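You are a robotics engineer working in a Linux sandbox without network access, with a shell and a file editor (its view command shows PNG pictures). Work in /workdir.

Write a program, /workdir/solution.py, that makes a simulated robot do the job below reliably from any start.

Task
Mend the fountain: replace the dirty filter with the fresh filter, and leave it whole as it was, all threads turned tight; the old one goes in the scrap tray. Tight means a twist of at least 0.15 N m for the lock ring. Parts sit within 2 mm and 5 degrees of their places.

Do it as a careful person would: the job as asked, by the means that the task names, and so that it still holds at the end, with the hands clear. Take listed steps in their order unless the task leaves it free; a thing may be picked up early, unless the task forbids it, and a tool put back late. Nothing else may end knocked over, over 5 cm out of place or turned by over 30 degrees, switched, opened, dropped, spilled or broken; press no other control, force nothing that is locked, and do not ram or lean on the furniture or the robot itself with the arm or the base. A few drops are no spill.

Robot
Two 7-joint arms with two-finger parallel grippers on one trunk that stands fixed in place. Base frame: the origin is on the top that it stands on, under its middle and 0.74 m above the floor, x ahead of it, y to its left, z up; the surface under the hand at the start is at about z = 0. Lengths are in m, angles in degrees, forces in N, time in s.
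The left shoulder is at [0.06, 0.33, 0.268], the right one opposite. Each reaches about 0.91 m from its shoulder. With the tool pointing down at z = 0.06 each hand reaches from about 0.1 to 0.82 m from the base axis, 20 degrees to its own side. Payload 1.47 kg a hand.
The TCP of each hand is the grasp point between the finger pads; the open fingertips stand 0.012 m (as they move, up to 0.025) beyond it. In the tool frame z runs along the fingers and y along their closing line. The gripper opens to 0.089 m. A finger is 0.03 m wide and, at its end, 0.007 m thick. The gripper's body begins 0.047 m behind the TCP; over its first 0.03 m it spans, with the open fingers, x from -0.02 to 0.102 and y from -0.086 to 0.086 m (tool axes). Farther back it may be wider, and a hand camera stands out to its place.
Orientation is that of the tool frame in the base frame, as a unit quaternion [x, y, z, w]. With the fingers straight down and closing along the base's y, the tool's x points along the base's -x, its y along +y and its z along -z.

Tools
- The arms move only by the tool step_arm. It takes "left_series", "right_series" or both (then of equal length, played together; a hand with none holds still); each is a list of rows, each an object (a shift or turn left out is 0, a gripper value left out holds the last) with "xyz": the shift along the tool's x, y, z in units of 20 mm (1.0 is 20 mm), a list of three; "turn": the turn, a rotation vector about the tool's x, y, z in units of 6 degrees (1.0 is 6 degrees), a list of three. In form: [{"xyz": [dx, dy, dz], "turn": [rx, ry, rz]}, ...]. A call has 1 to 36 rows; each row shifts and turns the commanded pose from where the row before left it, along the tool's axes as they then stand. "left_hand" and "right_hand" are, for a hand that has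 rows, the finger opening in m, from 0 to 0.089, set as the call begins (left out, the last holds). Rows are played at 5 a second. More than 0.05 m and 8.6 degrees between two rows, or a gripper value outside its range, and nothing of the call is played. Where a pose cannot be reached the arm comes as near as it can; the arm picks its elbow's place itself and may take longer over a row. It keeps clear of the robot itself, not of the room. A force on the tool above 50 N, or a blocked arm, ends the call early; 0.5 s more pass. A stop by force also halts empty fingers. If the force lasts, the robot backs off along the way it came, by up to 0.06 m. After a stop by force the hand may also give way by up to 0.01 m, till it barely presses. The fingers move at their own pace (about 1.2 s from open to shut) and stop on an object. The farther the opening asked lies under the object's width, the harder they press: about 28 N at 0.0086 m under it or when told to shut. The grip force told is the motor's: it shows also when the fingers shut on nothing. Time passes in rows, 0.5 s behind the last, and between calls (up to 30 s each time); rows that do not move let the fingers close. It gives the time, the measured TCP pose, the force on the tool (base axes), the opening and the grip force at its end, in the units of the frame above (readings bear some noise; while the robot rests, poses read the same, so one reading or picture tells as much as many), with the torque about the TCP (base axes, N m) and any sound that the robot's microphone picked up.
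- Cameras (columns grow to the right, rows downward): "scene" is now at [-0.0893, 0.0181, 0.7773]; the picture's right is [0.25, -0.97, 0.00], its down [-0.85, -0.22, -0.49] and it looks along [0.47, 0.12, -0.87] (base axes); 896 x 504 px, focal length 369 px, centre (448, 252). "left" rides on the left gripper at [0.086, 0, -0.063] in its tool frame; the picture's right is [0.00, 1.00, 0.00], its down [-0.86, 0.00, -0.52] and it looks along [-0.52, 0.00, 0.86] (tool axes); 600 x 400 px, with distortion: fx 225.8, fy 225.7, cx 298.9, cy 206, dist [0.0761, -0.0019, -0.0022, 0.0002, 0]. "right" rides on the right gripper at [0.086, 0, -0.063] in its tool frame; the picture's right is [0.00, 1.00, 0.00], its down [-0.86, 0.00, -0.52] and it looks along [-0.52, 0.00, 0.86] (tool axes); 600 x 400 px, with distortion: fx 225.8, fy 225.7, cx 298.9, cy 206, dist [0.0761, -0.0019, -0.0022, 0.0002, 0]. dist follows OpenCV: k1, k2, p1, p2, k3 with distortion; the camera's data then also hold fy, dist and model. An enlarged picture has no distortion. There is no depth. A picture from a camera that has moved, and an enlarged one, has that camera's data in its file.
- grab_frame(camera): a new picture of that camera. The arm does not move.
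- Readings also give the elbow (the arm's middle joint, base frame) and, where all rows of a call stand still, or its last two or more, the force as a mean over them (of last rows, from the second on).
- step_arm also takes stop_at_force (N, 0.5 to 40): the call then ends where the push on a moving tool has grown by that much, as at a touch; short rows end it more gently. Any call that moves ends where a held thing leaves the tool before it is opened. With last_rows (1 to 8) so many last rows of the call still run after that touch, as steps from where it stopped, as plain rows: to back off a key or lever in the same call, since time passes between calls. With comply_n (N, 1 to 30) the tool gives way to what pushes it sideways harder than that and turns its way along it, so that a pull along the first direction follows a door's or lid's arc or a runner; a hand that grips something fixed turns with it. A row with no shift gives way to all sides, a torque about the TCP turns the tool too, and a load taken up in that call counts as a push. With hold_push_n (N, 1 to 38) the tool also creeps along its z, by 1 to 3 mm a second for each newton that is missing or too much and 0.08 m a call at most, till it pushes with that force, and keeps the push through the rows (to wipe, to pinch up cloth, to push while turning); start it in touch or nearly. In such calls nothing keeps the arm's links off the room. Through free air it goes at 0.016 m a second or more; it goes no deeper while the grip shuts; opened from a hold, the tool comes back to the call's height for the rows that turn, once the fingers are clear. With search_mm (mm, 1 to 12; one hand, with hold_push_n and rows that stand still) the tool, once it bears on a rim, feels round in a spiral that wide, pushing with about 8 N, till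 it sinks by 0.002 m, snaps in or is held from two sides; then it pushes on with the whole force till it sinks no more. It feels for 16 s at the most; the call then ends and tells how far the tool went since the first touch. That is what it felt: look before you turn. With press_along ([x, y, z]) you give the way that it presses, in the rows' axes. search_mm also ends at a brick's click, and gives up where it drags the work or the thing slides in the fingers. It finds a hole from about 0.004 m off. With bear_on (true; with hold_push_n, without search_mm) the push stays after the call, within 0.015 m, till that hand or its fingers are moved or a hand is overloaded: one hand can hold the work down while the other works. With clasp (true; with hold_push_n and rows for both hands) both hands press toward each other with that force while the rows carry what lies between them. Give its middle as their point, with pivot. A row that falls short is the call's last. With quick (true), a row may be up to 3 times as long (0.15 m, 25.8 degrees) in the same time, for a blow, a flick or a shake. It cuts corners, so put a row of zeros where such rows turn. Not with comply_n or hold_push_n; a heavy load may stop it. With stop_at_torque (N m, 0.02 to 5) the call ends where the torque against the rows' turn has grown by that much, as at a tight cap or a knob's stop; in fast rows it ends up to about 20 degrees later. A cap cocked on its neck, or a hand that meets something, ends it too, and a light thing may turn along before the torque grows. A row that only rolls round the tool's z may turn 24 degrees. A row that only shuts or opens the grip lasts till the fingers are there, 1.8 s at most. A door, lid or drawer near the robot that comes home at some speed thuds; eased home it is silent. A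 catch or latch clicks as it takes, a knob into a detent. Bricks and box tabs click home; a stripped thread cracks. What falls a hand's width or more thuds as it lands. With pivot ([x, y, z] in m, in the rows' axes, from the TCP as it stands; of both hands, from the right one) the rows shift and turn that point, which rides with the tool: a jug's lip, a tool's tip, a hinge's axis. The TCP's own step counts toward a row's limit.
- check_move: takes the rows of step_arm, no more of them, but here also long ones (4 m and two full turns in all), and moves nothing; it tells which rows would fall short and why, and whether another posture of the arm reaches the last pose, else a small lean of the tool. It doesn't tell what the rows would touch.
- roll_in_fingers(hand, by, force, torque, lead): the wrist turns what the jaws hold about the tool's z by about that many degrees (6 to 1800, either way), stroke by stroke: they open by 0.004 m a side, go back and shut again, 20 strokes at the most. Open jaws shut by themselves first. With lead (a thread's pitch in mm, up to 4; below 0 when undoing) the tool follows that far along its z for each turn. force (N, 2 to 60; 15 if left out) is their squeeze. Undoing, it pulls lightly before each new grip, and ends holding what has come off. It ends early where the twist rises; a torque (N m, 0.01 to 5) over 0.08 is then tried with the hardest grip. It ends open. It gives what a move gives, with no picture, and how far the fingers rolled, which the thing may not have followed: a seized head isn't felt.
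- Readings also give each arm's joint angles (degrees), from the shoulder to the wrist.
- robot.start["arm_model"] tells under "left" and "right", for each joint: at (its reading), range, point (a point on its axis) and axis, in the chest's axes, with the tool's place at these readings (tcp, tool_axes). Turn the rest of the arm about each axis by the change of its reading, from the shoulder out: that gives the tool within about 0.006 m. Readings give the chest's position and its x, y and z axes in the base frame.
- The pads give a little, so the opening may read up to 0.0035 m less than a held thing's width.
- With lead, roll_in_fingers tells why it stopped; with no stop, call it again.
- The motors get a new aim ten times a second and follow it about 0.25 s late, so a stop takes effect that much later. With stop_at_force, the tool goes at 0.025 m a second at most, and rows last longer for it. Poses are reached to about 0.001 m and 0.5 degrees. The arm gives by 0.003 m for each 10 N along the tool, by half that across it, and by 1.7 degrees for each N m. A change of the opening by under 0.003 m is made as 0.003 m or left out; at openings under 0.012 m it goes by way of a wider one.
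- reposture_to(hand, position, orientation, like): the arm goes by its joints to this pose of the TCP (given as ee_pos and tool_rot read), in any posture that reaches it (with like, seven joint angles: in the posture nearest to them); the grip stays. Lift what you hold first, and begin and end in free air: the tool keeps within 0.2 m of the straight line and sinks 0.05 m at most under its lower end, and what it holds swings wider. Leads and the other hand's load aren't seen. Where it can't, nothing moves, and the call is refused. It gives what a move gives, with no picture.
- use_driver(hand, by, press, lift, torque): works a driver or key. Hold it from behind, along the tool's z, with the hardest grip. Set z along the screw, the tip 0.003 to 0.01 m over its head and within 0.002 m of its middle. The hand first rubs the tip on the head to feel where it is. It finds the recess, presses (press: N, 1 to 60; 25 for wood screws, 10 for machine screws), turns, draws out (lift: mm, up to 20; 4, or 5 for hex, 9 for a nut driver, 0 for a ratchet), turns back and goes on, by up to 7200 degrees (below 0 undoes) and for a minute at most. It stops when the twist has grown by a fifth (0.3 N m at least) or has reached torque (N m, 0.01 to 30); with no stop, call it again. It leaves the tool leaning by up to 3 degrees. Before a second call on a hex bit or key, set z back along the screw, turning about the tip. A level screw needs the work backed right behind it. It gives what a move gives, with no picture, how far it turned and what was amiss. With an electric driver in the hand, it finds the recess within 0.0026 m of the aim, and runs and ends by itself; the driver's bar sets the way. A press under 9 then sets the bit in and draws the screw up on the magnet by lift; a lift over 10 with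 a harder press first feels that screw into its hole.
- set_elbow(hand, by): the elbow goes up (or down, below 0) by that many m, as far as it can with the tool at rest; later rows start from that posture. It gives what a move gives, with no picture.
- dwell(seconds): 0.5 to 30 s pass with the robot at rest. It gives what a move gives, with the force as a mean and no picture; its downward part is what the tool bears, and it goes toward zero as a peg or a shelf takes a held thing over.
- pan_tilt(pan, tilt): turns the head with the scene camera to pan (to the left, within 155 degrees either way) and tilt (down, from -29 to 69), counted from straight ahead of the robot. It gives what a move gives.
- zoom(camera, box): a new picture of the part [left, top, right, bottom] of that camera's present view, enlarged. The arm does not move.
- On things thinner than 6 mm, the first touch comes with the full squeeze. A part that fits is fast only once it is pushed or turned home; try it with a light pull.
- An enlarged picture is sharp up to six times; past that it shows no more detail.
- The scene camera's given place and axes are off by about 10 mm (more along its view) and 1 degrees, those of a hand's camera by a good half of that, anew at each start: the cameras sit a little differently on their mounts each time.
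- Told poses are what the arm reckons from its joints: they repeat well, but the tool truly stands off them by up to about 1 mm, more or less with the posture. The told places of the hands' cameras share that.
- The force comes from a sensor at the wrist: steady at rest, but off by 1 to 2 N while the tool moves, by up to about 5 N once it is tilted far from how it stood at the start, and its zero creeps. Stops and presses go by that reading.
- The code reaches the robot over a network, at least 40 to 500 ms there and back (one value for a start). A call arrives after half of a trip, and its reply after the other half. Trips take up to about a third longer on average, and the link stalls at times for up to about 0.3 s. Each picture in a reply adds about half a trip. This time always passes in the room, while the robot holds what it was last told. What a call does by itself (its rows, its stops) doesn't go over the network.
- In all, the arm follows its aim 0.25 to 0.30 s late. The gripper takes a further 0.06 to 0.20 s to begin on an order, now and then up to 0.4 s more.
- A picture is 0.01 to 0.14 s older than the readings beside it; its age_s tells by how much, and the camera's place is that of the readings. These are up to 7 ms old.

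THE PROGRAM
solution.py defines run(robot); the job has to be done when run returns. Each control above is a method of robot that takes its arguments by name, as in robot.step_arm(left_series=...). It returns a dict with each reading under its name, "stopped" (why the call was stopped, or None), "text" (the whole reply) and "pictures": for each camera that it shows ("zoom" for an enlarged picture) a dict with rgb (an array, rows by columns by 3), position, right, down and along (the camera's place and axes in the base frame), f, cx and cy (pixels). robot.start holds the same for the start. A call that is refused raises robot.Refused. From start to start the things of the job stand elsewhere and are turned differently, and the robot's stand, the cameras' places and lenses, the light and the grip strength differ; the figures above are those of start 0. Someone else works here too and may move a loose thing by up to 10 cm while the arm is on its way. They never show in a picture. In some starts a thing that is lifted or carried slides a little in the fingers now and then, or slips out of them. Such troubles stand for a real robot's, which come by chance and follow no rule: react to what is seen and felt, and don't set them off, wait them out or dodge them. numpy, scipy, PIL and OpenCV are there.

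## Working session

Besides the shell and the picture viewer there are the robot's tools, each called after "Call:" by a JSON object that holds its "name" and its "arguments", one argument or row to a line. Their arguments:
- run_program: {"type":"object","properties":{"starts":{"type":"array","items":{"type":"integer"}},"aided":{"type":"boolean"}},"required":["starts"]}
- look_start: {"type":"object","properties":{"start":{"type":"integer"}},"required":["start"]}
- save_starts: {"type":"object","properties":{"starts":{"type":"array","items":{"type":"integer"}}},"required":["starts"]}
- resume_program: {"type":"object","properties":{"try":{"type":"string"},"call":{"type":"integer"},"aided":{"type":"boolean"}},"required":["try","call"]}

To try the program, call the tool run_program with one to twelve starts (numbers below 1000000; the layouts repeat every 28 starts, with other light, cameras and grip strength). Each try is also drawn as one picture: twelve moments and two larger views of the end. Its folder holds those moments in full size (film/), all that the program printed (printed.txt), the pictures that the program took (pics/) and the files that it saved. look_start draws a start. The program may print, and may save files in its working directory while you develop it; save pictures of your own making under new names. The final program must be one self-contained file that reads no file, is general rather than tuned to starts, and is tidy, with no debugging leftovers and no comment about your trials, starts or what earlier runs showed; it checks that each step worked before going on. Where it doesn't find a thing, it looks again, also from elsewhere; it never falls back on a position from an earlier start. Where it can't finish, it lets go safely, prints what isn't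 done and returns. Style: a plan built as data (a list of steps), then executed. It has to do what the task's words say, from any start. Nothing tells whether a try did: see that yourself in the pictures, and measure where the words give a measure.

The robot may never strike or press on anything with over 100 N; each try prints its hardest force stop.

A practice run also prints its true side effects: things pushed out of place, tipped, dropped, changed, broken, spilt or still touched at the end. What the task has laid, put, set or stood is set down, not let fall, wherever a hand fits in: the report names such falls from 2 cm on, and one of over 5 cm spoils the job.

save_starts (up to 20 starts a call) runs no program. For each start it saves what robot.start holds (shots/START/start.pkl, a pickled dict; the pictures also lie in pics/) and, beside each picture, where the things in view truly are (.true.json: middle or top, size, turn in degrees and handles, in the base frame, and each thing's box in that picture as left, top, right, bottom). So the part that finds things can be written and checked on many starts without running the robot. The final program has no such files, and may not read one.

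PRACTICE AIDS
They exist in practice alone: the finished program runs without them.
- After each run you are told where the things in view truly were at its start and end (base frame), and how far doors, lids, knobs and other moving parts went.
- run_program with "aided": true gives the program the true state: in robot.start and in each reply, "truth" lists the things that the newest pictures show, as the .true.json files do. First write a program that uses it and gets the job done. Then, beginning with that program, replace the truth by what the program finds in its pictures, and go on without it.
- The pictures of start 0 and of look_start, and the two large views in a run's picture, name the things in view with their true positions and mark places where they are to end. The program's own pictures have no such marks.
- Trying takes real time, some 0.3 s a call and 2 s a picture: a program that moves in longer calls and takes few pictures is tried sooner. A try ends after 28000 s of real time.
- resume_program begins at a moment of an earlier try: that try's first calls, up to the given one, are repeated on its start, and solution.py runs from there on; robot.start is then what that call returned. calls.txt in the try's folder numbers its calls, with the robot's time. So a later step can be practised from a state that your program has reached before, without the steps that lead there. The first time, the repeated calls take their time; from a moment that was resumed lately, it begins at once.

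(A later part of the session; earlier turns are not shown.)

```bash
cd /workdir && cat src/g_watch.py src/h_choice.py
```

```text
# ---------------------------------------------------------------- finding and measuring

# Shares of a shape's edges that have to match.
SURE = 0.55
LIKELY = 0.42
PERHAPS = 0.3


def outline(pose, radius, *heights):
    return carry(pose, np.concatenate([circle(radius, z)[0] for z in heights]))


class Watch:
    """Keeps the room up to date from what the three cameras see."""

    def __init__(self, rig, room, arms):
        self.room, self.arms, self.head = room, arms, Camera(rig, "scene")
        self.overviews, self.sightings = [], []

    def look_round(self):
        """Wide views of the table from the head and from both hands."""
        for arm in self.arms:
            arm.stand_by()
        yield self.head.wide()
        for arm in self.arms:
            for angle in (50, 0, -50):
                if arm.travel(arm.lookout(angle)):
                    yield arm.camera.wide()
            arm.stand_by()

    def survey(self):
        self.overviews = []
        for view in self.look_round():
            self.overviews.append(view)
            self.room.carve(view)
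            if BASIN not in self.room.poses:
                self.spot_fountain(view)
        if BASIN not in self.room.poses:
            raise Trouble("the fountain is not to be seen")

    def spot_fountain(self, wide):
        """Find the whole fountain by its petals."""
        flower = Group([PETALS.shape, Group([CAP.shape], shift(z=CAP.seat - PETALS.seat))])
        for spot in islice(wide.patches(PETALS, PETALS.seat), 2):
            view = wide.camera.close_up(outline(shift(*spot), 0.11, -0.07, 0.0))
            top = view.fit(flower, spins(PETALS, shift(*spot)), spread(0.024), LYING)[1]
            guesses = [top @ turn(*around(tilt, angle)) @ shift(z=-PETALS.seat)
                       for tilt, count in ((0, 1), (5, 6), (10, 12), (14, 18)) for angle in range(0, 360, 360 // count)]
            if self.sight(view, guesses, spread(0.006)):
                self.room.explain(BASIN)
                return

    def sight(self, view, guesses, offsets):
        """Fit the whole fountain in a view, and work out from all such views where it and the cameras truly are."""
        quality, pose = view.fit(self.room.fountain([DISH, RING, PETALS, CAP]), guesses, offsets, FREE, 0.003)
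        LOG("  sight", view.camera.name, round(quality, 2), pose[:3, 3], round(tilt_of(pose), 1))  #DEV
        if quality < SURE:
            return False
        self.sightings.append((view, inverse(view.pose) @ pose))
        cameras = [self.head] + [arm.camera for arm in self.arms]
        marks = np.vstack([around(0.07, np.arange(0, 360, 90), 0.08), around(0.03, np.arange(0, 360, 120), 0.15)])

        def misfit(changes):
            errors = dict(zip(cameras, changes[6:].reshape(3, 6)))
            rays = [unit(carry(inverse(nudged(view.told, errors[view.camera])) @ nudged(pose, changes[:6]), marks))
                    - unit(carry(seen, marks)) for view, seen in self.sightings]
            return np.concatenate([np.ravel(rays) / 0.002, changes[6:] / np.tile([7, 7, 12, 0.6, 0.6, 0.6], 3)])

        changes = least_squares(misfit, np.zeros(24)).x.reshape(4, 6)
        for camera, change in zip(cameras, changes[1:]):
            camera.error = nudged(np.eye(4), change)
        self.room.poses[BASIN] = nudged(pose, changes[0])
        self.changes = changes  #DEV
        return True

    def calibrate(self):
        """Look at the fountain with each hand from sides that differ as much as can be."""
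        for arm in self.arms:
            arm.other.stand_by()
            middle = shift(*carry(self.room.poses[BASIN], (0, 0, 0.11)))
            tools = np.array([middle @ pointing(heading, lean) @ shift(z=-0.14)
                              for heading in range(0, 360, 20) for lean in (-25, 0, 25)])
            costs = arm.strain(tools) + crowding(arm.clearance(tools, WIDE_OPEN), 0.03)
            novelty, count = np.full(len(tools), 2.0), 0
            while count < 4 and costs.min() < np.inf:
                best = np.argmax(novelty - costs)
                costs[best] = np.inf
                if arm.travel(tools[best], WIDE_OPEN):
                    view = arm.camera.close_up(self.fountain_outline(0.02))
                    self.room.carve(view)
                    offsets = np.vstack([spread(0.03, 0.003) + (0, 0, z) for z in np.linspace(-0.024, 0.024, 7)])
                    count += self.sight(view, [self.room.poses[BASIN]], offsets)
                    changes = (tools - tools[best])[:, :3, :3]
                    novelty = np.minimum(novelty, length(changes[:, :, 1]) + 2 * length(changes[:, 2]))
        if len(self.sightings) < 4:
            raise Trouble("the fountain could not be seen from enough sides")
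        self.room.table = outline(self.room.poses[BASIN], BASIN_FOOT, 0.0)[:, 2].min()
        self.room.explain(BASIN)
        LOG("  calibrated", self.changes[1:].round(2), "table", self.room.table); CMP(BASIN, self.room.poses[BASIN])  #DEV

    def fountain_outline(self, margin):
        pose = self.room.poses[BASIN]
        return np.vstack([outline(pose, BASIN.radius + margin, 0.08), outline(pose, 0.02 + margin, 0.17)])

    def past_fountain(self, view):
        return view.past_load().behind(Group([BASIN.shape, self.room.fountain()]), self.room.poses[BASIN])

    def spot(self, view, thing):
        """The best fit of a thing lying anywhere on the table in a view."""
        view, table = self.past_fountain(view), self.room.table
        fits = [view.fit(thing.shape, spins(thing, shift(*spot[:2], table)), spread(0.02, 0.003), LYING, 0.003)
                for spot in islice(view.patches(thing, table + thing.height / 2), 4)]
        return max([fit for fit in fits if view.has_colour(thing, fit[1])], key=first_of, default=(0.0, None))

    def find(self, thing):
        quality, pose = max((self.spot(view, thing) for view in self.overviews), key=first_of)
        LOG("  find", thing.name, round(quality, 2))  #DEV
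        if quality < SURE:
            self.search(thing)
        else:
            self.room.poses[thing] = pose
        self.room.explain(thing)
        CMP(thing, self.room.poses[thing])  #DEV

    def search(self, thing, arm=None):
        """Look for a thing from one place after another."""
        self.room.poses.pop(thing, None)
        for wide in chain([arm.camera.wide()] if arm else [], self.look_round()):
            quality, pose = self.spot(wide, thing)
            LOG("  search", thing.name, wide.camera.name, round(quality, 2))  #DEV
            if quality > PERHAPS and self.measure(wide.camera, thing, pose):
                return
        raise Trouble(f"the {thing.name} is not to be seen")

    def measure(self, camera, thing, guess):
        """Fit a thing that lies near a guessed pose. Tells whether it is there."""
        view = self.past_fountain(camera.close_up(outline(guess, max(thing.radius + 0.02, 0.06), 0.0, thing.height)))
        quality, pose = view.fit(thing.shape, spins(thing, guess), spread(0.016), LYING)
        LOG("  measure", thing.name, round(quality, 2), view.has_colour(thing, pose)); CMP(thing, pose)  #DEV
        if quality < SURE or not view.has_colour(thing, pose):
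            return False
        self.room.poses[thing] = shift(z=guess[2, 3] - pose[2, 3]) @ upright(pose)
        return True

    def measure_fountain(self, view):
        """Fit the fountain as a whole, and then without the discs, which may sit off its axis."""
        basin = self.room.poses[BASIN]
        quality, pose = view.fit(self.room.fountain(), spins(BASIN, basin), spread(0.016), LYING)
        LOG("  fountain", round(quality, 2)); CMP(BASIN, pose)  #DEV
        if quality < LIKELY:
            raise Trouble("the fountain is not where it was")
        pose = pose @ turn(z=yaw_of(basin) - yaw_of(pose))
        pose = view.refine(self.room.fountain([RING, STEM, PETALS, CAP]), pose, CENTRED, widths=(0.0005, 0.0003))[1]
        self.room.poses[BASIN] = shift(*carry(pose, (0, 0, 0.12))) @ turn(z=yaw_of(basin)) @ shift(z=-0.12)
        CMP(BASIN, self.room.poses[BASIN])  #DEV

    def measure_on_post(self, arm, thing):
        """See where the fountain stands, and how its top part sits on it. Gives its height above its seat."""
        view = arm.camera.close_up(self.fountain_outline(0.005))
        self.measure_fountain(view)
        basin = self.room.poses[BASIN]
        view = view.behind(self.room.fountain(set(self.room.stack) - {thing}), basin)
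        quality, pose = view.fit(thing.shape, spins(thing, self.room.pose_of(thing)), spread(0.002), STRUNG)
        LOG("  on post", thing.name, round(quality, 2), view.has_colour(thing, pose), ((inverse(basin) @ pose)[:3, 3] * 1000 - (0, 0, thing.seat * 1000)).round(1), round(tilt_of(pose), 1)); CMP(thing, pose)  #DEV
        if quality < LIKELY or not view.has_colour(thing, pose):
            raise Trouble(f"the {thing.name} is not on the post")
        self.room.stack[thing] = shift(z=self.room.stack[thing][2, 3]) @ turn(z=yaw_of(pose) - yaw_of(basin))
        return pose[2, 3] - basin[2, 3] - thing.seat

    def measure_load(self, arm, also=np.zeros((0, 3))):
        """See how the thing sits in the fingers. Gives the view past it."""
        thing, guess = arm.load, arm.load_pose
        view = arm.camera.close_up(np.vstack([outline(guess, max(thing.radius + 0.02, 0.06), 0.0, thing.height), also]))
        pads = carry(guess, (0, 0, thing.hold))
        guesses = [about(pads, turn(*angle * arm.pose[:3, 1])) @ guess for angle in range(-24, 25, 8)]
        slid = view.fit(thing.shape, guesses, spread(0.012, axes=arm.pose[:3, ::2].T), SLID)
        held = view.refine(thing.shape, guess, HELD, widths=(0.001, 0.0005, 0.0003))
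        quality, pose = held if held[0] > slid[0] - 0.08 else slid
        LOG("  load", arm.name, thing.name, round(slid[0], 2), round(held[0], 2), ((inverse(arm.pose) @ (pose - guess))[:3, 3] * 1000).round(1), turn_of(inverse(arm.pose) @ pose @ inverse(guess) @ arm.pose).round(1)); CMP(thing, pose)  #DEV
        if quality > LIKELY:
            arm.grip = inverse(pose) @ arm.pose
        return view.past_load()


# ---------------------------------------------------------------- choosing how to hold and where to put

GAPE = 0.022            # how much wider than a thing the fingers open
TURNS = np.array([turn(z=angle) for angle in range(0, 360, 15)])


def varied(options, count=10):
    """The cheapest of the options (cost, arm, tool pose, ...), leaving out those much like a cheaper one."""
    chosen = []
    for cost, arm, tool, *rest in sorted(options, key=first_of):
        if cost == np.inf or len(chosen) == count:
            break
        if not any(arm is other and apart(tool, like) < 0.05 and length((tool - like)[:3, 1]) < 0.4
                   for other, like, *_ in chosen):
            chosen.append((arm, tool, *rest))
    return chosen


def rise(room, thing, pose):
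    """The lift that takes a thing clear of where it is."""
    if BASIN in room.under(pose):
        return shift(z=room.table + POST_TIP + 0.025 - pose[2, 3])
    return shift(z=0.045 + 0.7 * thing.radius)


def effort(arm, thing, pose, tools):
    """The costs of tool poses at which the hand has a thing at about a pose."""
    hovers, opening = rise(arm.room, thing, pose) @ tools, thing.width + GAPE
    ignored = [thing] + arm.room.under(pose)
    gaps = np.minimum(arm.clearance(tools, opening, ignored), arm.clearance(hovers, opening, ignored))
    return np.maximum(arm.strain(tools), arm.strain(hovers)) + crowding(gaps, 0.04)


def placings(arm, thing, grip, places):
    """The ways to put down a thing, as cost, arm, tool pose and thing's pose."""
    for place in places:
        poses = place.pose @ TURNS[::max(1, place.period // 15)]
        yield from zip(place.cost + effort(arm, thing, place.pose, poses @ grip), repeat(arm), poses @ grip, poses)


def holds(arms, thing, pose, places):
    """The arms and tool poses with which a thing can be taken to one of the places, the easiest first."""
    grips, kinds, options = thing.grips(), max(1, places[0].period // thing.flats.step), []
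    for arm in arms:
        ends = [min(map(first_of, placings(arm, thing, grip, places))) for grip in grips[:kinds]]
        costs = effort(arm, thing, pose, pose @ grips) + np.resize(ends, len(grips))
        options += zip(costs + 2 * apart(arm.aim, pose), repeat(arm), pose @ grips)
    LOG("  holds", thing.name, [(arm.name[0], round(float(cost), 1), round(heading_of(grip))) for cost, arm, grip in sorted(options, key=first_of)[:1]], sum(o[0] < np.inf for o in options))  #DEV
    return varied(options)


def parking(room, arms, thing):
    """Free places for a thing that leave the best one for the dish."""
    if thing is DISH or DISH not in room.stack:
        return room.spots(thing)
    options = chain.from_iterable(placings(arm, DISH, DISH.grip(0), room.spots(DISH)) for arm in arms)
    return room.spots(thing, kept=[min(options, key=first_of)[-1]])


def steadyings(helper, beside):
    """Tool poses with shut fingertips on the dish, clear of the other hand at a tool pose, the easiest first."""
    basin = helper.room.poses[BASIN]
    tools = np.array([basin @ turn(z=angle) @ shift(-0.057, 0, DISH_FLOOR) @ turn(y=-lean) @ pointing(roll)
                      @ shift(z=-SHUT_TIP) for angle in range(0, 360, 15) for lean in (35, 45)
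                      for roll in (0, 90, -90, 180) if (lean, roll) != (45, 0)])
    gaps = np.minimum(helper.clearance(tools, 0.0, [BASIN, DISH]) + 0.02, helper.room_from_other(tools, 0.0, beside))
    opposite = length(unit(tools[:, :2, 3] - basin[:2, 3]) + unit(helper.other.shoulder[:2] - basin[:2, 3]))
    costs = helper.strain(tools) + crowding(gaps, 0.05) + 0.5 * opposite
    return [tools[index] for index in np.argsort(costs)[:20] if costs[index] < np.inf]
```

```bash
cd /workdir && cat src/i_job.py
```

```text
# ---------------------------------------------------------------- the job

TWIST = 0.25            # N m; the lock ring is tight from 0.15 on
PUSHES = (20, 28, 36)   # N; tried one after the other on the nozzle cap


class Job:
    def __init__(self, robot):
        self.rig, self.room = Rig(robot), Room()
        left, right = self.arms = Arm(self.rig, self.room, "left", 1), Arm(self.rig, self.room, "right", -1)
        left.other, right.other = right, left
        self.watch = Watch(self.rig, self.room, self.arms)

    # Taking

    def reach_for(self, thing, places):
        """Bring an open hand over a thing and look at it. Gives the arm and the tool pose that holds the thing."""
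        for _ in range(4):
            if self.room.pose_of(thing) is None:
                self.watch.search(thing)
            guess = self.room.pose_of(thing)
            for arm, tool in holds(self.arms, thing, guess, places):
                arm.other.stand_by()
                if arm.travel(rise(self.room, thing, guess) @ tool, thing.width + GAPE, then=[tool]):
                    break
            else:
                raise Trouble(f"no hand can get at the {thing.name}")
            if thing in self.room.stack:
                self.watch.measure_on_post(arm, thing)
                self.room.turns.setdefault(thing.seat, yaw_of(self.room.stack[thing]))
            elif not self.watch.measure(arm.camera, thing, guess):
                self.watch.search(thing, arm)
                continue
            tools = self.room.pose_of(thing) @ thing.grips()
            return arm, tools[np.argmax(tools[:, :3, 1] @ tool[:3, 1])]
        raise Trouble(f"the {thing.name} does not stay where it is seen")

    def seize(self, arm, thing, tool):
        arm.settle(shift(z=arm.aim[2, 3] - tool[2, 3]) @ tool)
        if arm.feel(tool, force=5.0) and arm.pose[2, 3] > tool[2, 3] + 0.003:
            raise Trouble(f"something is in the way of the {thing.name}")
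        if apart(arm.pose, tool) > 0.001:
            arm.settle(tool)
        arm.set_fingers(0.0)
        LOG("  seized", arm.opening, ((arm.pose - tool)[:3, 3] * 1000).round(1), arm.read("contact_force"))  #DEV
        if abs(arm.opening - thing.width) > 0.004:
            raise Trouble(f"the fingers missed the {thing.name}")
        arm.load, arm.grip = thing, inverse(self.room.pose_of(thing)) @ arm.pose

    def pick_up(self, thing, places):
        """Take a thing from the post or the table, with a hand that can bring it to one of the places."""
        for arm in self.arms:
            if arm.load is thing:
                return arm
        arm, tool = self.reach_for(thing, places)
        top = (rise(self.room, thing, self.room.pose_of(thing)) @ tool)[2, 3]
        if thing is CAP and CAP in self.room.stack:
            self.pull_cap(arm, tool)
        else:
            self.seize(arm, thing, tool)
        if thing is RING and RING in self.room.stack:
            self.unscrew(arm)
        if arm.feel(shift(z=top - arm.aim[2, 3]) @ arm.aim, force=11.0):
            raise Trouble(f"the {thing.name} does not come free")
        self.room.stack.pop(thing, None)
        self.room.poses.pop(thing, None)
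        arm.other.stand_by()
        return arm

    def hold_down(self, helper, beside):
        """Press the fountain down by its dish. Gives the pose from which the hand came."""
        for tool in steadyings(helper, beside):
            if helper.travel(shift(z=0.02) @ tool @ shift(z=-0.05), 0.0, then=[tool]):
                break
        else:
            raise Trouble("the other hand cannot get at the dish to hold it down")
        LOG("  helper", round(heading_of(tool)), tool[:3, 2], helper.read("joint angles"))  #DEV
        clear = helper.aim
        if helper.feel(shift(z=0.012) @ tool) or not helper.feel(tool, beyond=0.008):
            raise Trouble("the dish is not felt where it is seen")
        helper.play([helper.aim] * 8, hold_push_n=24, bear_on=True, press_along=(-tool[2, :3]).tolist())
        LOG("  holding", helper.read("contact_force"))  #DEV
        return clear

    def pull_cap(self, arm, tool):
        clear = self.hold_down(arm.other, tool)
        self.watch.measure_on_post(arm, CAP)
        self.seize(arm, CAP, shift(*(self.room.pose_of(CAP) - tool)[:2, 3]) @ tool)
        if arm.play(strides([arm.aim, shift(z=0.033) @ arm.aim], 0.0015)) or arm.read("contact_force")[2] < -6:
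            raise Trouble("the nozzle cap does not come off")
        del self.room.stack[CAP]
        arm.other.back_off(0.02)
        arm.other.move([clear])

    def unscrew(self, arm):
        for _ in range(5):
            if "come off" in str(arm.call("roll_in_fingers", hand=arm.name, by=-720, lead=-PITCH)["stopped"]):
                arm.set_fingers(0.0)
                return
        raise Trouble("the lock ring does not come off")

    # Putting

    def bring(self, arm, places):
        """Carry the load to above the easiest of the places. Gives the pose that it is to have there."""
        arm.other.stand_by()
        for _, tool, pose in varied(placings(arm, arm.load, arm.grip, places)):
            if arm.travel(rise(self.room, arm.load, pose) @ tool, then=[tool]):
                return pose
        raise Trouble(f"no way is free for the {arm.load.name}")

    def let_go(self, arm):
        thing, pose, arm.load = arm.load, arm.load_pose, None
        arm.set_fingers(thing.width + GAPE)
        arm.move([rise(self.room, thing, pose) @ arm.aim], pace=0.012)

    def set_down(self, arm, pose):
        thing = arm.load
        self.watch.measure_load(arm)
        arm.move([shift(z=0.035) @ pose @ arm.grip], pace=0.012)
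        touched = arm.feel(pose @ arm.grip, beyond=0.008, force=3.0)
        LOG("  set down", touched, ((arm.load_pose - pose)[:3, 3] * 1000).round(1), pose[:3, 3])  #DEV
        if not touched or arm.load_pose[2, 3] > pose[2, 3] + 0.005:
            raise Trouble(f"the {thing.name} does not come to rest where it should")
        self.let_go(arm)
        if not self.watch.measure(arm.camera, thing, pose):
            raise Trouble(f"the {thing.name} is not seen where it was put")

    def lower(self, arm, rest):
        """Slide the load down the post to just above a height, feeling for the way where it catches."""
        for _ in range(5):
            caught = arm.feel(shift(z=rest + 0.002 - arm.load_pose[2, 3]) @ arm.aim)
            LOG("  lowered", caught, round((arm.load_pose[2, 3] - rest) * 1000, 1), arm.read("contact_force"))  #DEV
            if caught:
                self.watch.measure_load(arm)
            if arm.load_pose[2, 3] < rest + 0.004:
                return
            arm.play([arm.aim] * 3, hold_push_n=3, search_mm=4, press_along=(-arm.aim[2, :3]).tolist())
        raise Trouble(f"the {arm.load.name} does not go down the post")

    # The steps of the plan

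    def survey(self):
        self.watch.survey()

    def calibrate(self):
        self.watch.calibrate()

    def find(self, thing):
        self.watch.find(thing)

    def take_off(self, thing):
        if thing not in self.room.stack and all(arm.load is not thing for arm in self.arms):
            return self.watch.search(thing)
        places = parking(self.room, self.arms, thing)
        arm = self.pick_up(thing, places)
        self.set_down(arm, self.bring(arm, places))

    def scrap(self, thing):
        arm = self.pick_up(thing, self.room.in_tray())
        self.bring(arm, self.room.in_tray())
        if not self.watch.measure(arm.camera, TRAY, self.room.poses[TRAY]):
            self.watch.search(TRAY, arm)
        self.set_down(arm, self.bring(arm, self.room.in_tray()))

    def put_on(self, thing):
        """String a thing on the post, turned as it was at first."""
        arm = self.pick_up(thing, self.room.seat(thing))
        seat = inverse(self.room.poses[BASIN]) @ self.bring(arm, self.room.seat(thing)) @ shift(z=PROUD.get(thing, 0))
        view = self.watch.measure_load(arm, self.watch.fountain_outline(0.0))
        if thing is not DISH:
            self.watch.measure_fountain(view)
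        pose = self.room.poses[BASIN] @ seat
        arm.settle(shift(z=POST_TIP + 0.008 - seat[2, 3]) @ pose @ arm.grip)
        self.lower(arm, pose[2, 3])
        self.let_go(arm)
        self.room.stack[thing] = seat
        if self.watch.measure_on_post(arm, thing) > PROUD.get(thing, 0) + 0.0025:
            raise Trouble(f"the {thing.name} stands proud of its seat")
        if thing.period and abs(wrap(yaw_of(self.room.stack[thing]) - yaw_of(seat), thing.period)) > 4:
            raise Trouble(f"the {thing.name} is not turned as it was")

    def tighten(self, thing):
        arm, tool = self.reach_for(thing, self.room.seat(thing))
        self.seize(arm, thing, tool)
        for _ in range(6):
            stopped = arm.call("roll_in_fingers", hand=arm.name, by=720, lead=PITCH, torque=TWIST)["stopped"]
            LOG("  rolled", stopped, self.rig.readings.get("fingers rolled"), ((arm.pose - tool)[:3, 3] * 1000).round(1))  #DEV
            if stopped:
                break
        self.let_go(arm)
        self.room.stack[thing] = shift(z=thing.seat)
        if self.watch.measure_on_post(arm, thing) > 0.0015 or "torque asked for" not in str(stopped):
            raise Trouble(f"the {thing.name} is not tight on its seat")

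    def press_home(self, thing):
        arm, tool = self.reach_for(thing, self.room.seat(thing))
        top = shift(z=self.room.pose_of(thing)[2, 3] + thing.height + SHUT_TIP - tool[2, 3]) @ tool
        arm.set_fingers(0.0)
        arm.settle(shift(z=0.01) @ top)
        for force in PUSHES:
            arm.feel(shift(z=min(top[2, 3] - arm.aim[2, 3], -0.001)) @ arm.aim, beyond=0.025, force=force)
            LOG("  pressed", force, self.rig.heard, ((arm.pose - top)[:3, 3] * 1000).round(1), arm.read("contact_force"), self.rig.readings["stopped"])  #DEV
            if self.rig.heard.rfind("snap") > self.rig.heard.rfind("pop"):
                break
        else:
            raise Trouble(f"the {thing.name} does not snap home")
        arm.back_off(0.03)
        arm.set_fingers(thing.width + GAPE)
        self.room.stack[thing] = shift(z=thing.seat)
        if self.watch.measure_on_post(arm, thing) > 0.002:
            raise Trouble(f"the {thing.name} stands proud of its seat")

    def withdraw(self):
        for arm in self.arms:
            arm.stand_by()

    # Getting out of trouble

    def recover(self):
        """Take the hands up and away from the work. Only a thing that has come free stays in the fingers."""
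        for arm in self.arms:
            arm.camera.wide()  #DEV
            if arm.load and self.room.pose_of(arm.load) is not None:
                arm.load = None
            height = self.room.table + (0.25 if BASIN in self.room.under(arm.pose) else 0.12) - arm.pose[2, 3]
            if height > 0:
                if not arm.load and arm.opening > 0.003:
                    arm.set_fingers(min(arm.opening + 0.012, WIDE_OPEN))
                arm.back_off(height)

    def attempt(self, step):
        """Do a step, and try it again where it goes wrong. Tells whether it is done."""
        for _ in range(ATTEMPTS):
            try:
                step.action(self, *step.things)
                return True
            except Trouble as trouble:
                print(f"{step.title}: {trouble}")
                LOG("TROUBLE", f"[{PROXY.n}]", trouble, self.rig.heard)  #DEV
                with suppress(Trouble):
                    self.recover()
        return False

    def give_up(self):
        """Set down what the hands hold, and take them clear."""
        for arm in self.arms:
            with suppress(Trouble):
                if arm.load:
                    self.set_down(arm, self.bring(arm, self.room.spots(arm.load)))
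        with suppress(Trouble):
            self.withdraw()


# ---------------------------------------------------------------- the plan

class Step(NamedTuple):
    title: str
    action: Callable
    things: list = []


ATTEMPTS = 3
PLAN = [
    Step("survey the table", Job.survey),
    Step("calibrate the cameras", Job.calibrate),
    Step("find the scrap tray", Job.find, [TRAY]),
    Step("find the fresh filter", Job.find, [FRESH_FILTER]),
    Step("pull off the nozzle cap", Job.take_off, [CAP]),
    Step("take off the petal ring", Job.take_off, [PETALS]),
    Step("take off the flower stem", Job.take_off, [STEM]),
    Step("unscrew the lock ring", Job.take_off, [RING]),
    Step("take off the drinking dish", Job.take_off, [DISH]),
    Step("put the dirty filter in the scrap tray", Job.scrap, [DIRTY_FILTER]),
    Step("put in the fresh filter", Job.put_on, [FRESH_FILTER]),
    Step("put back the drinking dish", Job.put_on, [DISH]),
    Step("put back the lock ring", Job.put_on, [RING]),
    Step("tighten the lock ring", Job.tighten, [RING]),
    Step("put back the flower stem", Job.put_on, [STEM]),
    Step("put back the petal ring", Job.put_on, [PETALS]),
    Step("put back the nozzle cap", Job.put_on, [CAP]),
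    Step("press the nozzle cap home", Job.press_home, [CAP]),
    Step("take the hands clear", Job.withdraw),
]


def run(robot):
    job = Job(robot)
    for index, step in enumerate(PLAN):
        STEP(job, index)  #DEV
        if not job.attempt(step):
            job.give_up()
            print("Not done:", "; ".join(step.title for step in PLAN[index:]))
            return
    print("The fountain is whole again with the fresh filter, and the dirty one lies in the scrap tray.")
```

```bash
cd /workdir && cat dev/proxy.py dev/show.sh dev/exp.sh dev/env.py dev/ed.py; ls; ls runs 2>/dev/null | tail -40
```

```text
# ======== development wrapper (not part of the final program) ========
import pickle as _pk, traceback as _tb, time as _time
_log = open('log.txt', 'w')
def LOG(*a):
    _log.write(' '.join(str(np.round(x, 4).tolist()) if isinstance(x, (np.ndarray, float)) else str(x) for x in a) + '\n'); _log.flush()
class _Proxy:
    def __init__(s, robot):
        s._r = robot; s.Refused = robot.Refused; s.start = robot.start; s.rec = []; s.state = {}; s.n = 0; s.truth = {}; s.real = {}; s.snaps = {}
        s._note('start', {}, robot.start)
    def _note(s, name, kw, r):
        if 'time' in r: s.state = {k: v for k, v in r.items() if k.startswith(('left_', 'right_', 'time'))}
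        for t in r.get('truth') or []: s.truth[t['name']] = dict(t, n=s.n)
        pics = {c: {k: v for k, v in p.items() if k != 'rgb'} for c, p in r['pictures'].items()}
        extra = {k: v for k, v in r.items() if not (k.startswith(('left_', 'right_', 'chest', 'head', 'stopped ')) or k in ('text', 'time', 'truth', 'pictures', 'arm_model') or 'joints allow' in k) and v}
        s.rec.append(dict(n=s.n, name=name, kw={k: (len(v) if 'series' in k else v) for k, v in kw.items()}, state=s.state, truth=r.get('truth'), pics=pics, extra=extra, text=r.get('text')))
        if r.get('heard'): LOG('  HEARD', r['heard'], f'[{s.n}]')
        if r.get('stopped') and name == 'step_arm' and 'stop_at_force' not in kw: LOG('  STOPPED', f'[{s.n}]', r['stopped'])
    def __getattr__(s, name):
        def call(**kw):
            t0 = _time.time(); s.n += 1
            try: r = getattr(s._r, name)(**kw)
            except s.Refused as e:
                LOG('REFUSED', name, e); raise
            k = s.real.setdefault(name, [0, 0]); k[0] += 1; k[1] = round(k[1] + _time.time() - t0, 1)
            s._note(name, kw, r); return r
        return call
_run = run
def run(robot):
    global PROXY
    PROXY = _Proxy(robot); t0 = _time.time()
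    try: _run(PROXY)
    except Exception: LOG(_tb.format_exc()); raise
    finally:
        LOG('real', round(_time.time() - t0), 'cpu', round(_time.process_time()), PROXY.real)
        _pk.dump(PROXY.rec, open('rec.pkl', 'wb')); _pk.dump(PROXY.snaps, open('snaps.pkl', 'wb'))
def SNAP(job):
    r = job.room; cams = [job.watch.head] + [a.camera for a in job.arms]
    return dict(table=r.table, poses={t.name: p for t, p in r.poses.items()}, stack={t.name: p for t, p in r.stack.items()}, turns=dict(r.turns),
                heights=(r.heights / LEVEL).round().astype(np.uint8), cams=[(c.lens, c.size, c.mount, c.error) for c in cams], heard=job.rig.heard)
def STEP(job, index):
    LOG(f"[{PROXY.n}] t={job.rig.readings['time']}", index, PLAN[index].title)
    PROXY.snaps[index] = (PROXY.n, SNAP(job))
def CMP(thing, pose):
    t = PROXY.truth.get({'fountain': 'fountain basin'}.get(thing.name, thing.name))
    if t is None or pose is None: return LOG('      vs truth', f'[{PROXY.n}]')
    c = carry(pose, (0, 0, 0.08 if thing is BASIN else thing.height / 2))
    LOG('      vs truth', '' if t['n'] == PROXY.n else '(old)', ((c - t['centre']) * 1000).round(1), round(float(wrap(yaw_of(pose) - t['yaw'], thing.period))) if thing.period else '', 'tilt', t['tilt'], f'[{PROXY.n}]')
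def RESTORE(robot, run, index):
    """A job as it stood at the beginning of a step of an earlier try."""
    s = _pk.loads(_SNAPS)[index][1]; things = {t.name: t for t in STACK + [FRESH_FILTER, BASIN, TRAY]}
    fake = dict(f=1, cx=0, cy=0, rgb=np.zeros((2, 2, 3)), right=[1, 0, 0], down=[0, 1, 0], along=[0, 0, 1], position=[0, 0, 0])
    robot.start = dict(robot.start, pictures={n: fake for n in ('scene', 'left', 'right')})
    if 'left_ee_pos' not in robot.start: robot.start = dict(robot.dwell(seconds=0.5), pictures=robot.start['pictures'])
    job = Job(robot); r = job.room
    r.table, r.turns, r.heights = s['table'], s['turns'], s['heights'] * LEVEL
    r.poses = {things[k]: v for k, v in s['poses'].items()}; r.stack = {things[k]: v for k, v in s['stack'].items()}
    for c, v in zip([job.watch.head] + [a.camera for a in job.arms], s['cams']): c.lens, c.size, c.mount, c.error = v
    job.rig.heard = s['heard']
    return job
def TRUTH(job, cam, *names):
    r = job.rig.call('grab_frame', camera=cam)
    LOG('   truth', *[f"{t['name']} {np.round(np.array(t['centre']) * 1000).tolist()} y{t['yaw']} t{t['tilt']};" for t in r['truth'] if any(n in t['name'] for n in names) and 'centre' in t])
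def STATE(arm, tag=''):
    LOG(tag, 'p', (arm.pose[:3, 3] * 1000).round(1), 'F', arm.read('contact_force'), 'T', arm.read('ft_torque'), 'w', round(arm.opening * 1000, 1), str(arm.rig.readings.get('stopped') or '')[:90])
#!/bin/bash
# compact log: joins truth lines
for d in "$@"; do echo "=== $d"; python3 - "$d" <<'PY'
import sys,re
t=open(sys.argv[1]+'/log.txt').read()
t=re.sub(r'\n\s+vs truth\s*',' || ',t).replace(' tilt 0 ',' ').replace(', ',',').replace('hand would fall short','')
t=re.sub(r'(left|right) : row [\d,]+ ','',t)
print('\n'.join(l[:190] for l in t.split('\n')))
PY
done
#!/bin/bash
# dev/exp.sh RUN file.py : builds solution.py with an experiment that defines _run(robot); RESTORE uses RUN's snapshots
cd /workdir
cat src/*.py dev/proxy.py > solution.py
python3 - "$1" >> solution.py <<'P'
import sys,zlib,base64
print('import zlib as _z, base64 as _b\n_SNAPS = _z.decompress(_b.b64decode(%r))'%base64.b64encode(zlib.compress(open(sys.argv[1]+'/snaps.pkl','rb').read())))
P
cat "$2" >> solution.py; python3 -m py_compile solution.py
import glob as _g
LOG=print
for _f in sorted(_g.glob('/workdir/src/*.py')): exec(compile(open(_f).read(),_f,'exec'))
exec(open('/workdir/dev/off.py').read())
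def view_of(r,err=np.eye(4)):
    h=r['cam']; p=picture(r)
    return View(p,type('C',(),dict(error=err,name=h))(),[] if h=='scene' else [Group([fingers(r['state'][h+'_width'])],tool_of(r['state'],h))])
def big(v,S,P,k=2,im=None,col=(255,0,0)):
    if im is None: im=cv2.resize(v.rgb.astype(np.uint8),None,fx=k,fy=k,interpolation=cv2.INTER_CUBIC)
    return dots(im,(v.project(v.edges(S,P)[0])+0.5)*k-0.5,col)
def truth0(s):
    T={}
    for c in('scene','left','right'): T.update({t['name']:t for t in json.load(open(f'/workdir/shots/{s%28}/pics/000_{c}.true.json'))['things']})
    return T
THINGS={t.name:t for t in STACK+[FRESH_FILTER,BASIN,TRAY]}
def room_of(run,index):
    S=pickle.load(open(run+'/snaps.pkl','rb')); s=S[min(index,max(S))][1]; r=Room()
    r.table,r.turns,r.heights=s['table'],s['turns'],s['heights']*LEVEL
    r.poses={THINGS[k]:v for k,v in s['poses'].items()}; r.stack={THINGS[k]:v for k,v in s['stack'].items()}
    return r
def errs_of(run):
    S=pickle.load(open(run+'/snaps.pkl','rb')); return dict(zip(('scene','left','right'),[c[3] for c in S[max(S)][1]['cams']]))
def draw_room(r,k=4,tag=''):
    H=r.heights[::-1,::-1]; im=cv2.cvtColor(cv2.resize((255-H/TALLEST*200-(H>0)*30).astype(np.uint8),None,fx=k,fy=k,interpolation=cv2.INTER_NEAREST),cv2.COLOR_GRAY2RGB)
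    px=lambda x,y:(int((0.945-y)*100*k),int((0.845-x)*100*k))
    for th,(x,y,rad,top) in list(r.pillars())+[(None,p) for p in ROBOT_PILLARS]:
        cv2.circle(im,px(x,y),int(rad*100*k),(255,0,0) if th else (0,0,255),1)
        if th and th not in r.stack: cv2.putText(im,th.name.split()[-1][:3],px(x,y),0,.4,(0,120,0))
    cv2.putText(im,tag,(5,20),0,.6,(255,255,0)); return im
def sub(f,a,b,n=1):
    p='/workdir/src/'+f; s=open(p).read()
    assert s.count(a)>=1,('missing',f,a[:60])
    assert n!=1 or s.count(a)==1,('many',f,a[:60])
    open(p,'w').write(s.replace(a,b))
def span(f,a,b,new):
    p='/workdir/src/'+f; s=open(p).read(); i=s.index(a); j=s.index(b,i+1) if b else len(s)
    open(p,'w').write(s[:i]+new+s[j:])
__pycache__
build.sh
dev
old
pics
runs
shots
solution.py
src
start0
008_start0
009_start0
010_start0
011_start0
011_start13
011_start26
012_start1
012_start10
012_start12
012_start20
012_start23
012_start27
012_start4
012_start7
013_start0
014_start0
015_start0
016_start0
016_start1
016_start2
016_start3
017_start0
017_start1
017_start2
017_start5
018_start5
019_start1
020_start1
021_start0
021_start11
021_start12
021_start20
021_start23
021_start24
021_start26
021_start27
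021_start6
021_start7
021_start8
021_start9
```

```bash
cd /workdir && cat dev/off.py dev/rec.py dev/lay.py dev/mont.py; dev/show.sh runs/021_start20 | tail -60; ls runs/021_start20 runs/021_start20/film
```

```text
import sys,pickle,glob,json,os
from PIL import Image
np.set_printoptions(precision=2,suppress=True,linewidth=170)
MOUNT=np.eye(4); MOUNT[:3]=np.transpose([[0,1,0],[-0.8563,0,-0.5165],[-0.5165,0,0.8563],[0.086,0,-0.063]])
def tool_of(st,h):
    T=shift(*st[h+'_ee_pos']);T[:3,:3]=Rotation.from_quat(st[h+'_tool_rot']).as_matrix();return T
def load(run):
    rec=pickle.load(open(run+'/rec.pkl','rb')); files=sorted([f for f in glob.glob(run+'/pics/*.png') if not os.path.basename(f).startswith('000')],key=lambda f:int(os.path.basename(f).split('_')[0]))
    rr=[r for r in rec[1:] if r['pics']]; out=[]
    for r,f in zip(rr,files[-len(rr):]):
        p=dict(list(r['pics'].values())[0]); out.append(dict(r,file=f,pic=p,cam=r['kw'].get('camera','scene'),T={t['name']:t for t in r['truth'] or []}))
    return out
def picture(r):
    return dict(r['pic'],rgb=np.array(Image.open(r['file']).convert('RGB')))
def picfile(f):
    return dict(json.load(open(f[:-4]+'.json')),rgb=np.array(Image.open(f).convert('RGB')))
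def sheet(ims,cols=3,out='/workdir/dev/m.jpg',w=None):
    if w: ims=[cv2.resize(i,(w,int(i.shape[0]*w/i.shape[1])),interpolation=cv2.INTER_AREA) for i in ims]
    H=max(i.shape[0] for i in ims);W=max(i.shape[1] for i in ims); S=np.zeros((H*((len(ims)+cols-1)//cols),W*cols,3),np.uint8)
    for k,i in enumerate(ims): S[k//cols*H:k//cols*H+i.shape[0],k%cols*W:k%cols*W+i.shape[1]]=i
    Image.fromarray(S).save(out,quality=92,subsampling=0)
def dots(im,px,col=(255,0,0)):
    for u,v in px: cv2.circle(im,(int(round(u)),int(round(v))),1,col,-1)
    return im

def big(v,S,P,k=2,blockers=()):
    im=cv2.resize(v.rgb,None,fx=k,fy=k,interpolation=cv2.INTER_CUBIC)
    return dots(im,(v.project(visible_edges(v,S,P,blockers)[0])+0.5)*k-0.5)
import sys,pickle,numpy as np
from scipy.spatial.transform import Rotation as R
rec=pickle.load(open(sys.argv[1]+'/rec.pkl','rb')); a,b=int(sys.argv[2]),int(sys.argv[3]); names=sys.argv[4:]
f=lambda v,k=1,d=1:','.join(f'{x*k:.{d}f}' for x in v)
for r in rec[a:b+1]:
    if r['name']=='check_move': continue
    kw=r['kw']; h='left' if 'left_series' in kw else 'right' if 'right_series' in kw else kw.get('hand') or kw.get('camera'); s=r['state']
    o=[str(r['n']),r['name'][:5],str(h)[0]]
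    if r['name'] in('step_arm','roll_in_fingers'):
        M=R.from_quat(s[h+'_tool_rot']).as_matrix()
        o+=[' '.join(f"{k.split('_')[-1]}={round(v,3) if isinstance(v,float) else v}" for k,v in kw.items() if k not in('press_along','hand')),'p',f(s[h+'_ee_pos'],1000),'z',f(M[:,2],1,2),'yaw %.1f'%np.degrees(np.arctan2(-M[0,1],M[1,1])),'F',f(s[h+'_contact_force']),'T',f(s[h+'_ft_torque'],1,2),'w%.1f'%(s[h+'_width']*1000),str(r['extra'].get('stopped') or '')[8:60].replace(f'({h} hand)',''),str(r['extra'].get('heard') or '')]
    if r['pics']:
        for t in r['truth'] or []:
            if any(n in t['name'] for n in names): o+=[t['name'].split()[-1],f(t['centre'],1000),f"y{t['yaw']} t{t['tilt']}"]
    print(*o)
exec(open('/workdir/dev/env.py').read())
for s in range(28):
    T=truth0(s); o=[f'{s:2d}']
    for n in ('fountain basin','fresh filter','scrap tray','fountain leaflet'):
        if n in T:
            c=np.array(T[n]['centre']); o.append(f"{n.split()[1][:4]} ({c[0]:.2f},{c[1]:+.2f}) L{np.hypot(c[0]-.06,c[1]-.33):.2f} R{np.hypot(c[0]-.06,c[1]+.33):.2f}")
        else: o.append(n.split()[1][:4]+' -'+' '*24)
    print(' | '.join(o))
import sys
from PIL import Image, ImageDraw
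import os
def mont(files,out,cols=2,w=None):
    ims=[Image.open(f).convert('RGB') for f in files]
    if w: ims=[i.resize((w,int(i.height*w/i.width)),Image.LANCZOS) for i in ims]
    cw=max(i.width for i in ims); ch=max(i.height for i in ims)
    rows=(len(ims)+cols-1)//cols
    W=Image.new('RGB',(cw*cols,ch*rows))
    for k,i in enumerate(ims):
        ImageDraw.Draw(i).text((3,3),os.path.basename(files[k]),fill=(255,0,0),font_size=14)
        W.paste(i,((k%cols)*cw,(k//cols)*ch))
    W.save(out,quality=88)
if __name__=='__main__':
    mont(sys.argv[3:],'/workdir/dev/m.jpg',int(sys.argv[1]),int(sys.argv[2]) or None)
  measure lock ring 0.64 True || [-1.5,-0.6,0.7]  tilt 180 [227]
  holds lock ring [('r',2.3,-135)] 44
  measure lock ring 0.43 True || [2.1,1.0,0.4]  tilt 180 [230]
  search lock ring right 0.8
  measure lock ring 0.44 True || [1.8,1.1,0.4]  tilt 180 [232]
  search lock ring scene 0.83
  measure lock ring 0.65 True || [-1.5,-0.6,0.7]  tilt 180 [236]
TROUBLE [236] the lock ring does not stay where it is seen popthud
  holds lock ring [('r',2.3,-135)] 44
  measure lock ring 0.44 True || [1.9,1.2,0.4]  tilt 180 [241]
  search lock ring right 0.74
  measure lock ring 0.44 True || [1.8,1.1,0.3]  tilt 180 [243]
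  search lock ring scene 0.81
  measure lock ring 0.63 True || [-1.5,-0.6,0.7]  tilt 180 [247]
  holds lock ring [('r',2.3,-135)] 44
  measure lock ring 0.44 True || [2.0,1.3,0.4]  tilt 180 [250]
  search lock ring right 0.75
  measure lock ring 0.43 True || [1.8,1.3,0.3]  tilt 180 [252]
  search lock ring scene 0.83
  measure lock ring 0.62 True || [-1.5,-0.6,0.7]  tilt 180 [256]
  holds lock ring [('r',2.3,-135)] 44
  measure lock ring 0.46 True || [2.2,1.1,0.4]  tilt 180 [259]
  search lock ring right 0.79
  measure lock ring 0.44 True || [2.0,1.0,0.3]  tilt 180 [261]
  search lock ring scene 0.83
  measure lock ring 0.63 True || [-1.5,-0.7,0.7]  tilt 180 [265]
  holds lock ring [('r',2.3,-135)] 44
  measure lock ring 0.47 True || [2.1,1.1,0.4]  tilt 180 [268]
  search lock ring right 0.77
  measure lock ring 0.38 True || [2.0,1.1,0.3]  tilt 180 [270]
  search lock ring scene 0.83
  measure lock ring 0.63 True || [-1.5,-0.6,0.7]  tilt 180 [274]
TROUBLE [274] the lock ring does not stay where it is seen popthud
  holds lock ring [('r',2.3,-135)] 44
  measure lock ring 0.47 True || [1.9,1.2,0.4]  tilt 180 [279]
  search lock ring right 0.77
  measure lock ring 0.43 True || [1.8,1.0,0.3]  tilt 180 [281]
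  search lock ring scene 0.83
  measure lock ring 0.61 True || [-1.6,-0.6,0.7]  tilt 180 [285]
  holds lock ring [('r',2.3,-135)] 44
  measure lock ring 0.48 True || [2.0,1.3,0.5]  tilt 180 [288]
  search lock ring right 0.75
  measure lock ring 0.46 True || [1.8,1.2,0.3]  tilt 180 [290]
  search lock ring scene 0.82
  measure lock ring 0.67 True || [-1.6,-0.6,0.7]  tilt 180 [294]
  holds lock ring [('r',2.3,-135)] 44
  measure lock ring 0.42 True || [2.3,1.1,0.4]  tilt 180 [297]
  search lock ring right 0.79
  measure lock ring 0.42 True || [2.3,1.0,0.2]  tilt 180 [299]
  search lock ring scene 0.83
  measure lock ring 0.66 True || [-1.6,-0.6,0.7]  tilt 180 [303]
  holds lock ring [('r',2.3,-135)] 44
  measure lock ring 0.45 True || [2.0,1.3,0.4]  tilt 180 [306]
  search lock ring right 0.76
  measure lock ring 0.43 True || [2.0,1.1,0.3]  tilt 180 [308]
  search lock ring scene 0.83
  measure lock ring 0.65 True || [-1.6,-0.6,0.7]  tilt 180 [312]
TROUBLE [312] the lock ring does not stay where it is seen popthud
real 670 cpu 44 {'check_move': [62,20.1],'step_arm': [141,377.2],'grab_frame': [39,23.0],'zoom': [70,38.5],'roll_in_fingers': [2,112.8]}

runs/021_start20:
calls.txt
film
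film.png
log.txt
pics
printed.txt
rec.pkl
snaps.pkl
solution.py

runs/021_start20/film:
00_0s.png
01_19s.png
02_63s.png
03_93s.png
04_133s.png
05_185s.png
06_244s.png
07_424s.png
08_527s.png
09_596s.png
10_694s.png
11_711s.png
```

```bash
cd /workdir && dev/show.sh runs/021_start26 | tail -30; dev/show.sh runs/021_start7 | grep -n -A14 -B8 TROUBLE | head -80
```

```text
  load left flower stem 0.78 0.74 [0.3,-0.4,0.2] [-0.2,-0.3,-0.6] || [-0.7,-0.3,0.5] 0 [128]
  set down True [0.5,-0.4,-0.2] [0.3,-0.23,-0.0071]
  measure flower stem 0.86 True || [-0.6,-0.5,0.2] 1 [133]
[133] t=286.4 7 unscrew the lock ring
  holds lock ring [('r',5.6,157)] 15
  check right [0.0827,0.1752,0.1141] 157 10 (row 8: the arm would meet the other arm; short by 0.031 m and 1.0 degrees; no clear posture reaches the last pose from here; it does with the too
  check right [0.0827,0.1752,0.1141] -8 10 (row 8: the arm would meet the other arm; short by 0.041 m and 8.0 degrees; no clear posture reaches the last pose from here; it does with the tool
  check right [0.0827,0.1752,0.1141] -158 10 (row 8: the arm would meet the other arm; short by 0.053 m and 4.0 degrees; no clear posture reaches the last pose from here; it does with the to
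  check right [0.0827,0.1752,0.1141] 37 10 (row 8: the arm would meet the other arm; short by 0.052 m and 12.0 degrees; no clear posture reaches the last pose from here; it does with the too
  check right [0.0827,0.1752,0.1141] 127 10 (row 8: the arm would meet the other arm; short by 0.009 m and 0.0 degrees; no clear posture reaches the last pose from here; it does with the too
  check right [0.0827,0.1752,0.1141] 67 10 (row 8: the arm would meet the other arm; short by 0.027 m and 7.0 degrees; no clear posture reaches the last pose from here; it does with the tool
TROUBLE [143] no hand can get at the lock ring pop
  holds lock ring [('r',5.6,157)] 15
  check right [0.0827,0.1752,0.1141] 157 10 (row 8: the arm would meet the other arm; short by 0.031 m and 1.0 degrees; no clear posture reaches the last pose from here; it does with the too
  check right [0.0827,0.1752,0.1141] -8 10 (row 8: the arm would meet the other arm; short by 0.041 m and 8.0 degrees; no clear posture reaches the last pose from here; it does with the tool
  check right [0.0827,0.1752,0.1141] -158 10 (row 8: the arm would meet the other arm; short by 0.053 m and 4.0 degrees; no clear posture reaches the last pose from here; it does with the to
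  check right [0.0827,0.1752,0.1141] 37 10 (row 8: the arm would meet the other arm; short by 0.052 m and 12.0 degrees; no clear posture reaches the last pose from here; it does with the too
  check right [0.0827,0.1752,0.1141] 127 10 (row 8: the arm would meet the other arm; short by 0.009 m and 0.0 degrees; no clear posture reaches the last pose from here; it does with the too
  check right [0.0827,0.1752,0.1141] 67 10 (row 8: the arm would meet the other arm; short by 0.027 m and 7.0 degrees; no clear posture reaches the last pose from here; it does with the tool
TROUBLE [151] no hand can get at the lock ring pop
  holds lock ring [('r',5.6,157)] 15
  check right [0.0827,0.1752,0.1141] 157 10 (row 8: the arm would meet the other arm; short by 0.031 m and 1.0 degrees; no clear posture reaches the last pose from here; it does with the too
  check right [0.0827,0.1752,0.1141] -8 10 (row 8: the arm would meet the other arm; short by 0.041 m and 8.0 degrees; no clear posture reaches the last pose from here; it does with the tool
  check right [0.0827,0.1752,0.1141] -158 10 (row 8: the arm would meet the other arm; short by 0.053 m and 4.0 degrees; no clear posture reaches the last pose from here; it does with the to
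  check right [0.0827,0.1752,0.1141] 37 10 (row 8: the arm would meet the other arm; short by 0.052 m and 12.0 degrees; no clear posture reaches the last pose from here; it does with the too
  check right [0.0827,0.1752,0.1141] 127 10 (row 8: the arm would meet the other arm; short by 0.009 m and 0.0 degrees; no clear posture reaches the last pose from here; it does with the too
  check right [0.0827,0.1752,0.1141] 67 10 (row 8: the arm would meet the other arm; short by 0.027 m and 7.0 degrees; no clear posture reaches the last pose from here; it does with the tool
TROUBLE [159] no hand can get at the lock ring pop
real 350 cpu 29 {'check_move': [60,34.7],'step_arm': [70,207.5],'grab_frame': [13,9.1],'zoom': [18,11.4]}

53-  set down True [-0.3,0.6,0.1] [0.3,0.31,-0.002]
54-  measure lock ring 0.73 True || [-0.5,0.7,0.2]  [130]
55-[130] t=384.1 8 take off the drinking dish
56-  holds drinking dish [('l',3.7,127)] 18
57-  check right [0.2914,-0.6058,0.398] 130 8 (row 1: the arm is stretched; short by 0.096 m and 0.0 degrees; another posture of the arm reaches the last pose)
58-  fountain 0.83 || [-0.6,0.2,1.6] -30 [137] || [-0.4,-0.1,1.6] 0 [137]
59-  on post drinking dish 0.88 True [-0.1,0.2,0.3] 0.1 || [-0.5,0.1,1.4] 0 [137]
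60-  seized 0.0388 [-0.4,1.0,-0.6] [0.5,1.0,-0.4]
61:TROUBLE [141] the drinking dish slipped out of the fingers pop
62-  holds drinking dish [('l',2.8,127)] 18
63-  fountain 0.8 || [-0.3,0.4,1.5] -30 [148] || [-0.5,-0.2,1.5] 0 [148]
64-  on post drinking dish 0.87 True [0.3,0.7,0.2] 0.1 || [-0.2,0.5,1.3] 0 [148]
65-  seized 0.0384 [0.1,-0.5,1.1] [-0.3,1.0,0.3]
66-  load left drinking dish 0.82 0.82 [-0.5,0.1,0.2] [0.0,0.5,-0.0] || [-0.4,0.3,1.4] 0 [156]
67-  set down True [0.6,-1.1,0.7] [0.12,0.79,-0.002]
68-  measure drinking dish 0.9 True || [0.5,0.1,1.1] 0 [161]
69-[161] t=465.1 9 put the dirty filter in the scrap tray
70-  holds dirty filter [('l',1.3,127)] 8
71-  fountain 0.77 || [-0.7,0.4,1.2] 0 [165] || [-0.5,0.2,1.2] 0 [165]
72-  on post dirty filter 0.81 True [0.1,0.0,0.7] 0.2 || [-0.5,0.2,0.9] 0 [165]
73-  seized 0.0327 [0.9,-1.0,-0.4] [0.6,-0.2,0.1]
74-  measure scrap tray 0.85 True || [-0.7,-0.3,-0.5] 0 [173]
75-  load left dirty filter 0.69 0.65 [-0.4,0.2,-0.2] [-0.1,0.6,-0.2] || [-0.8,-0.3,0.8] 0 [174]
```

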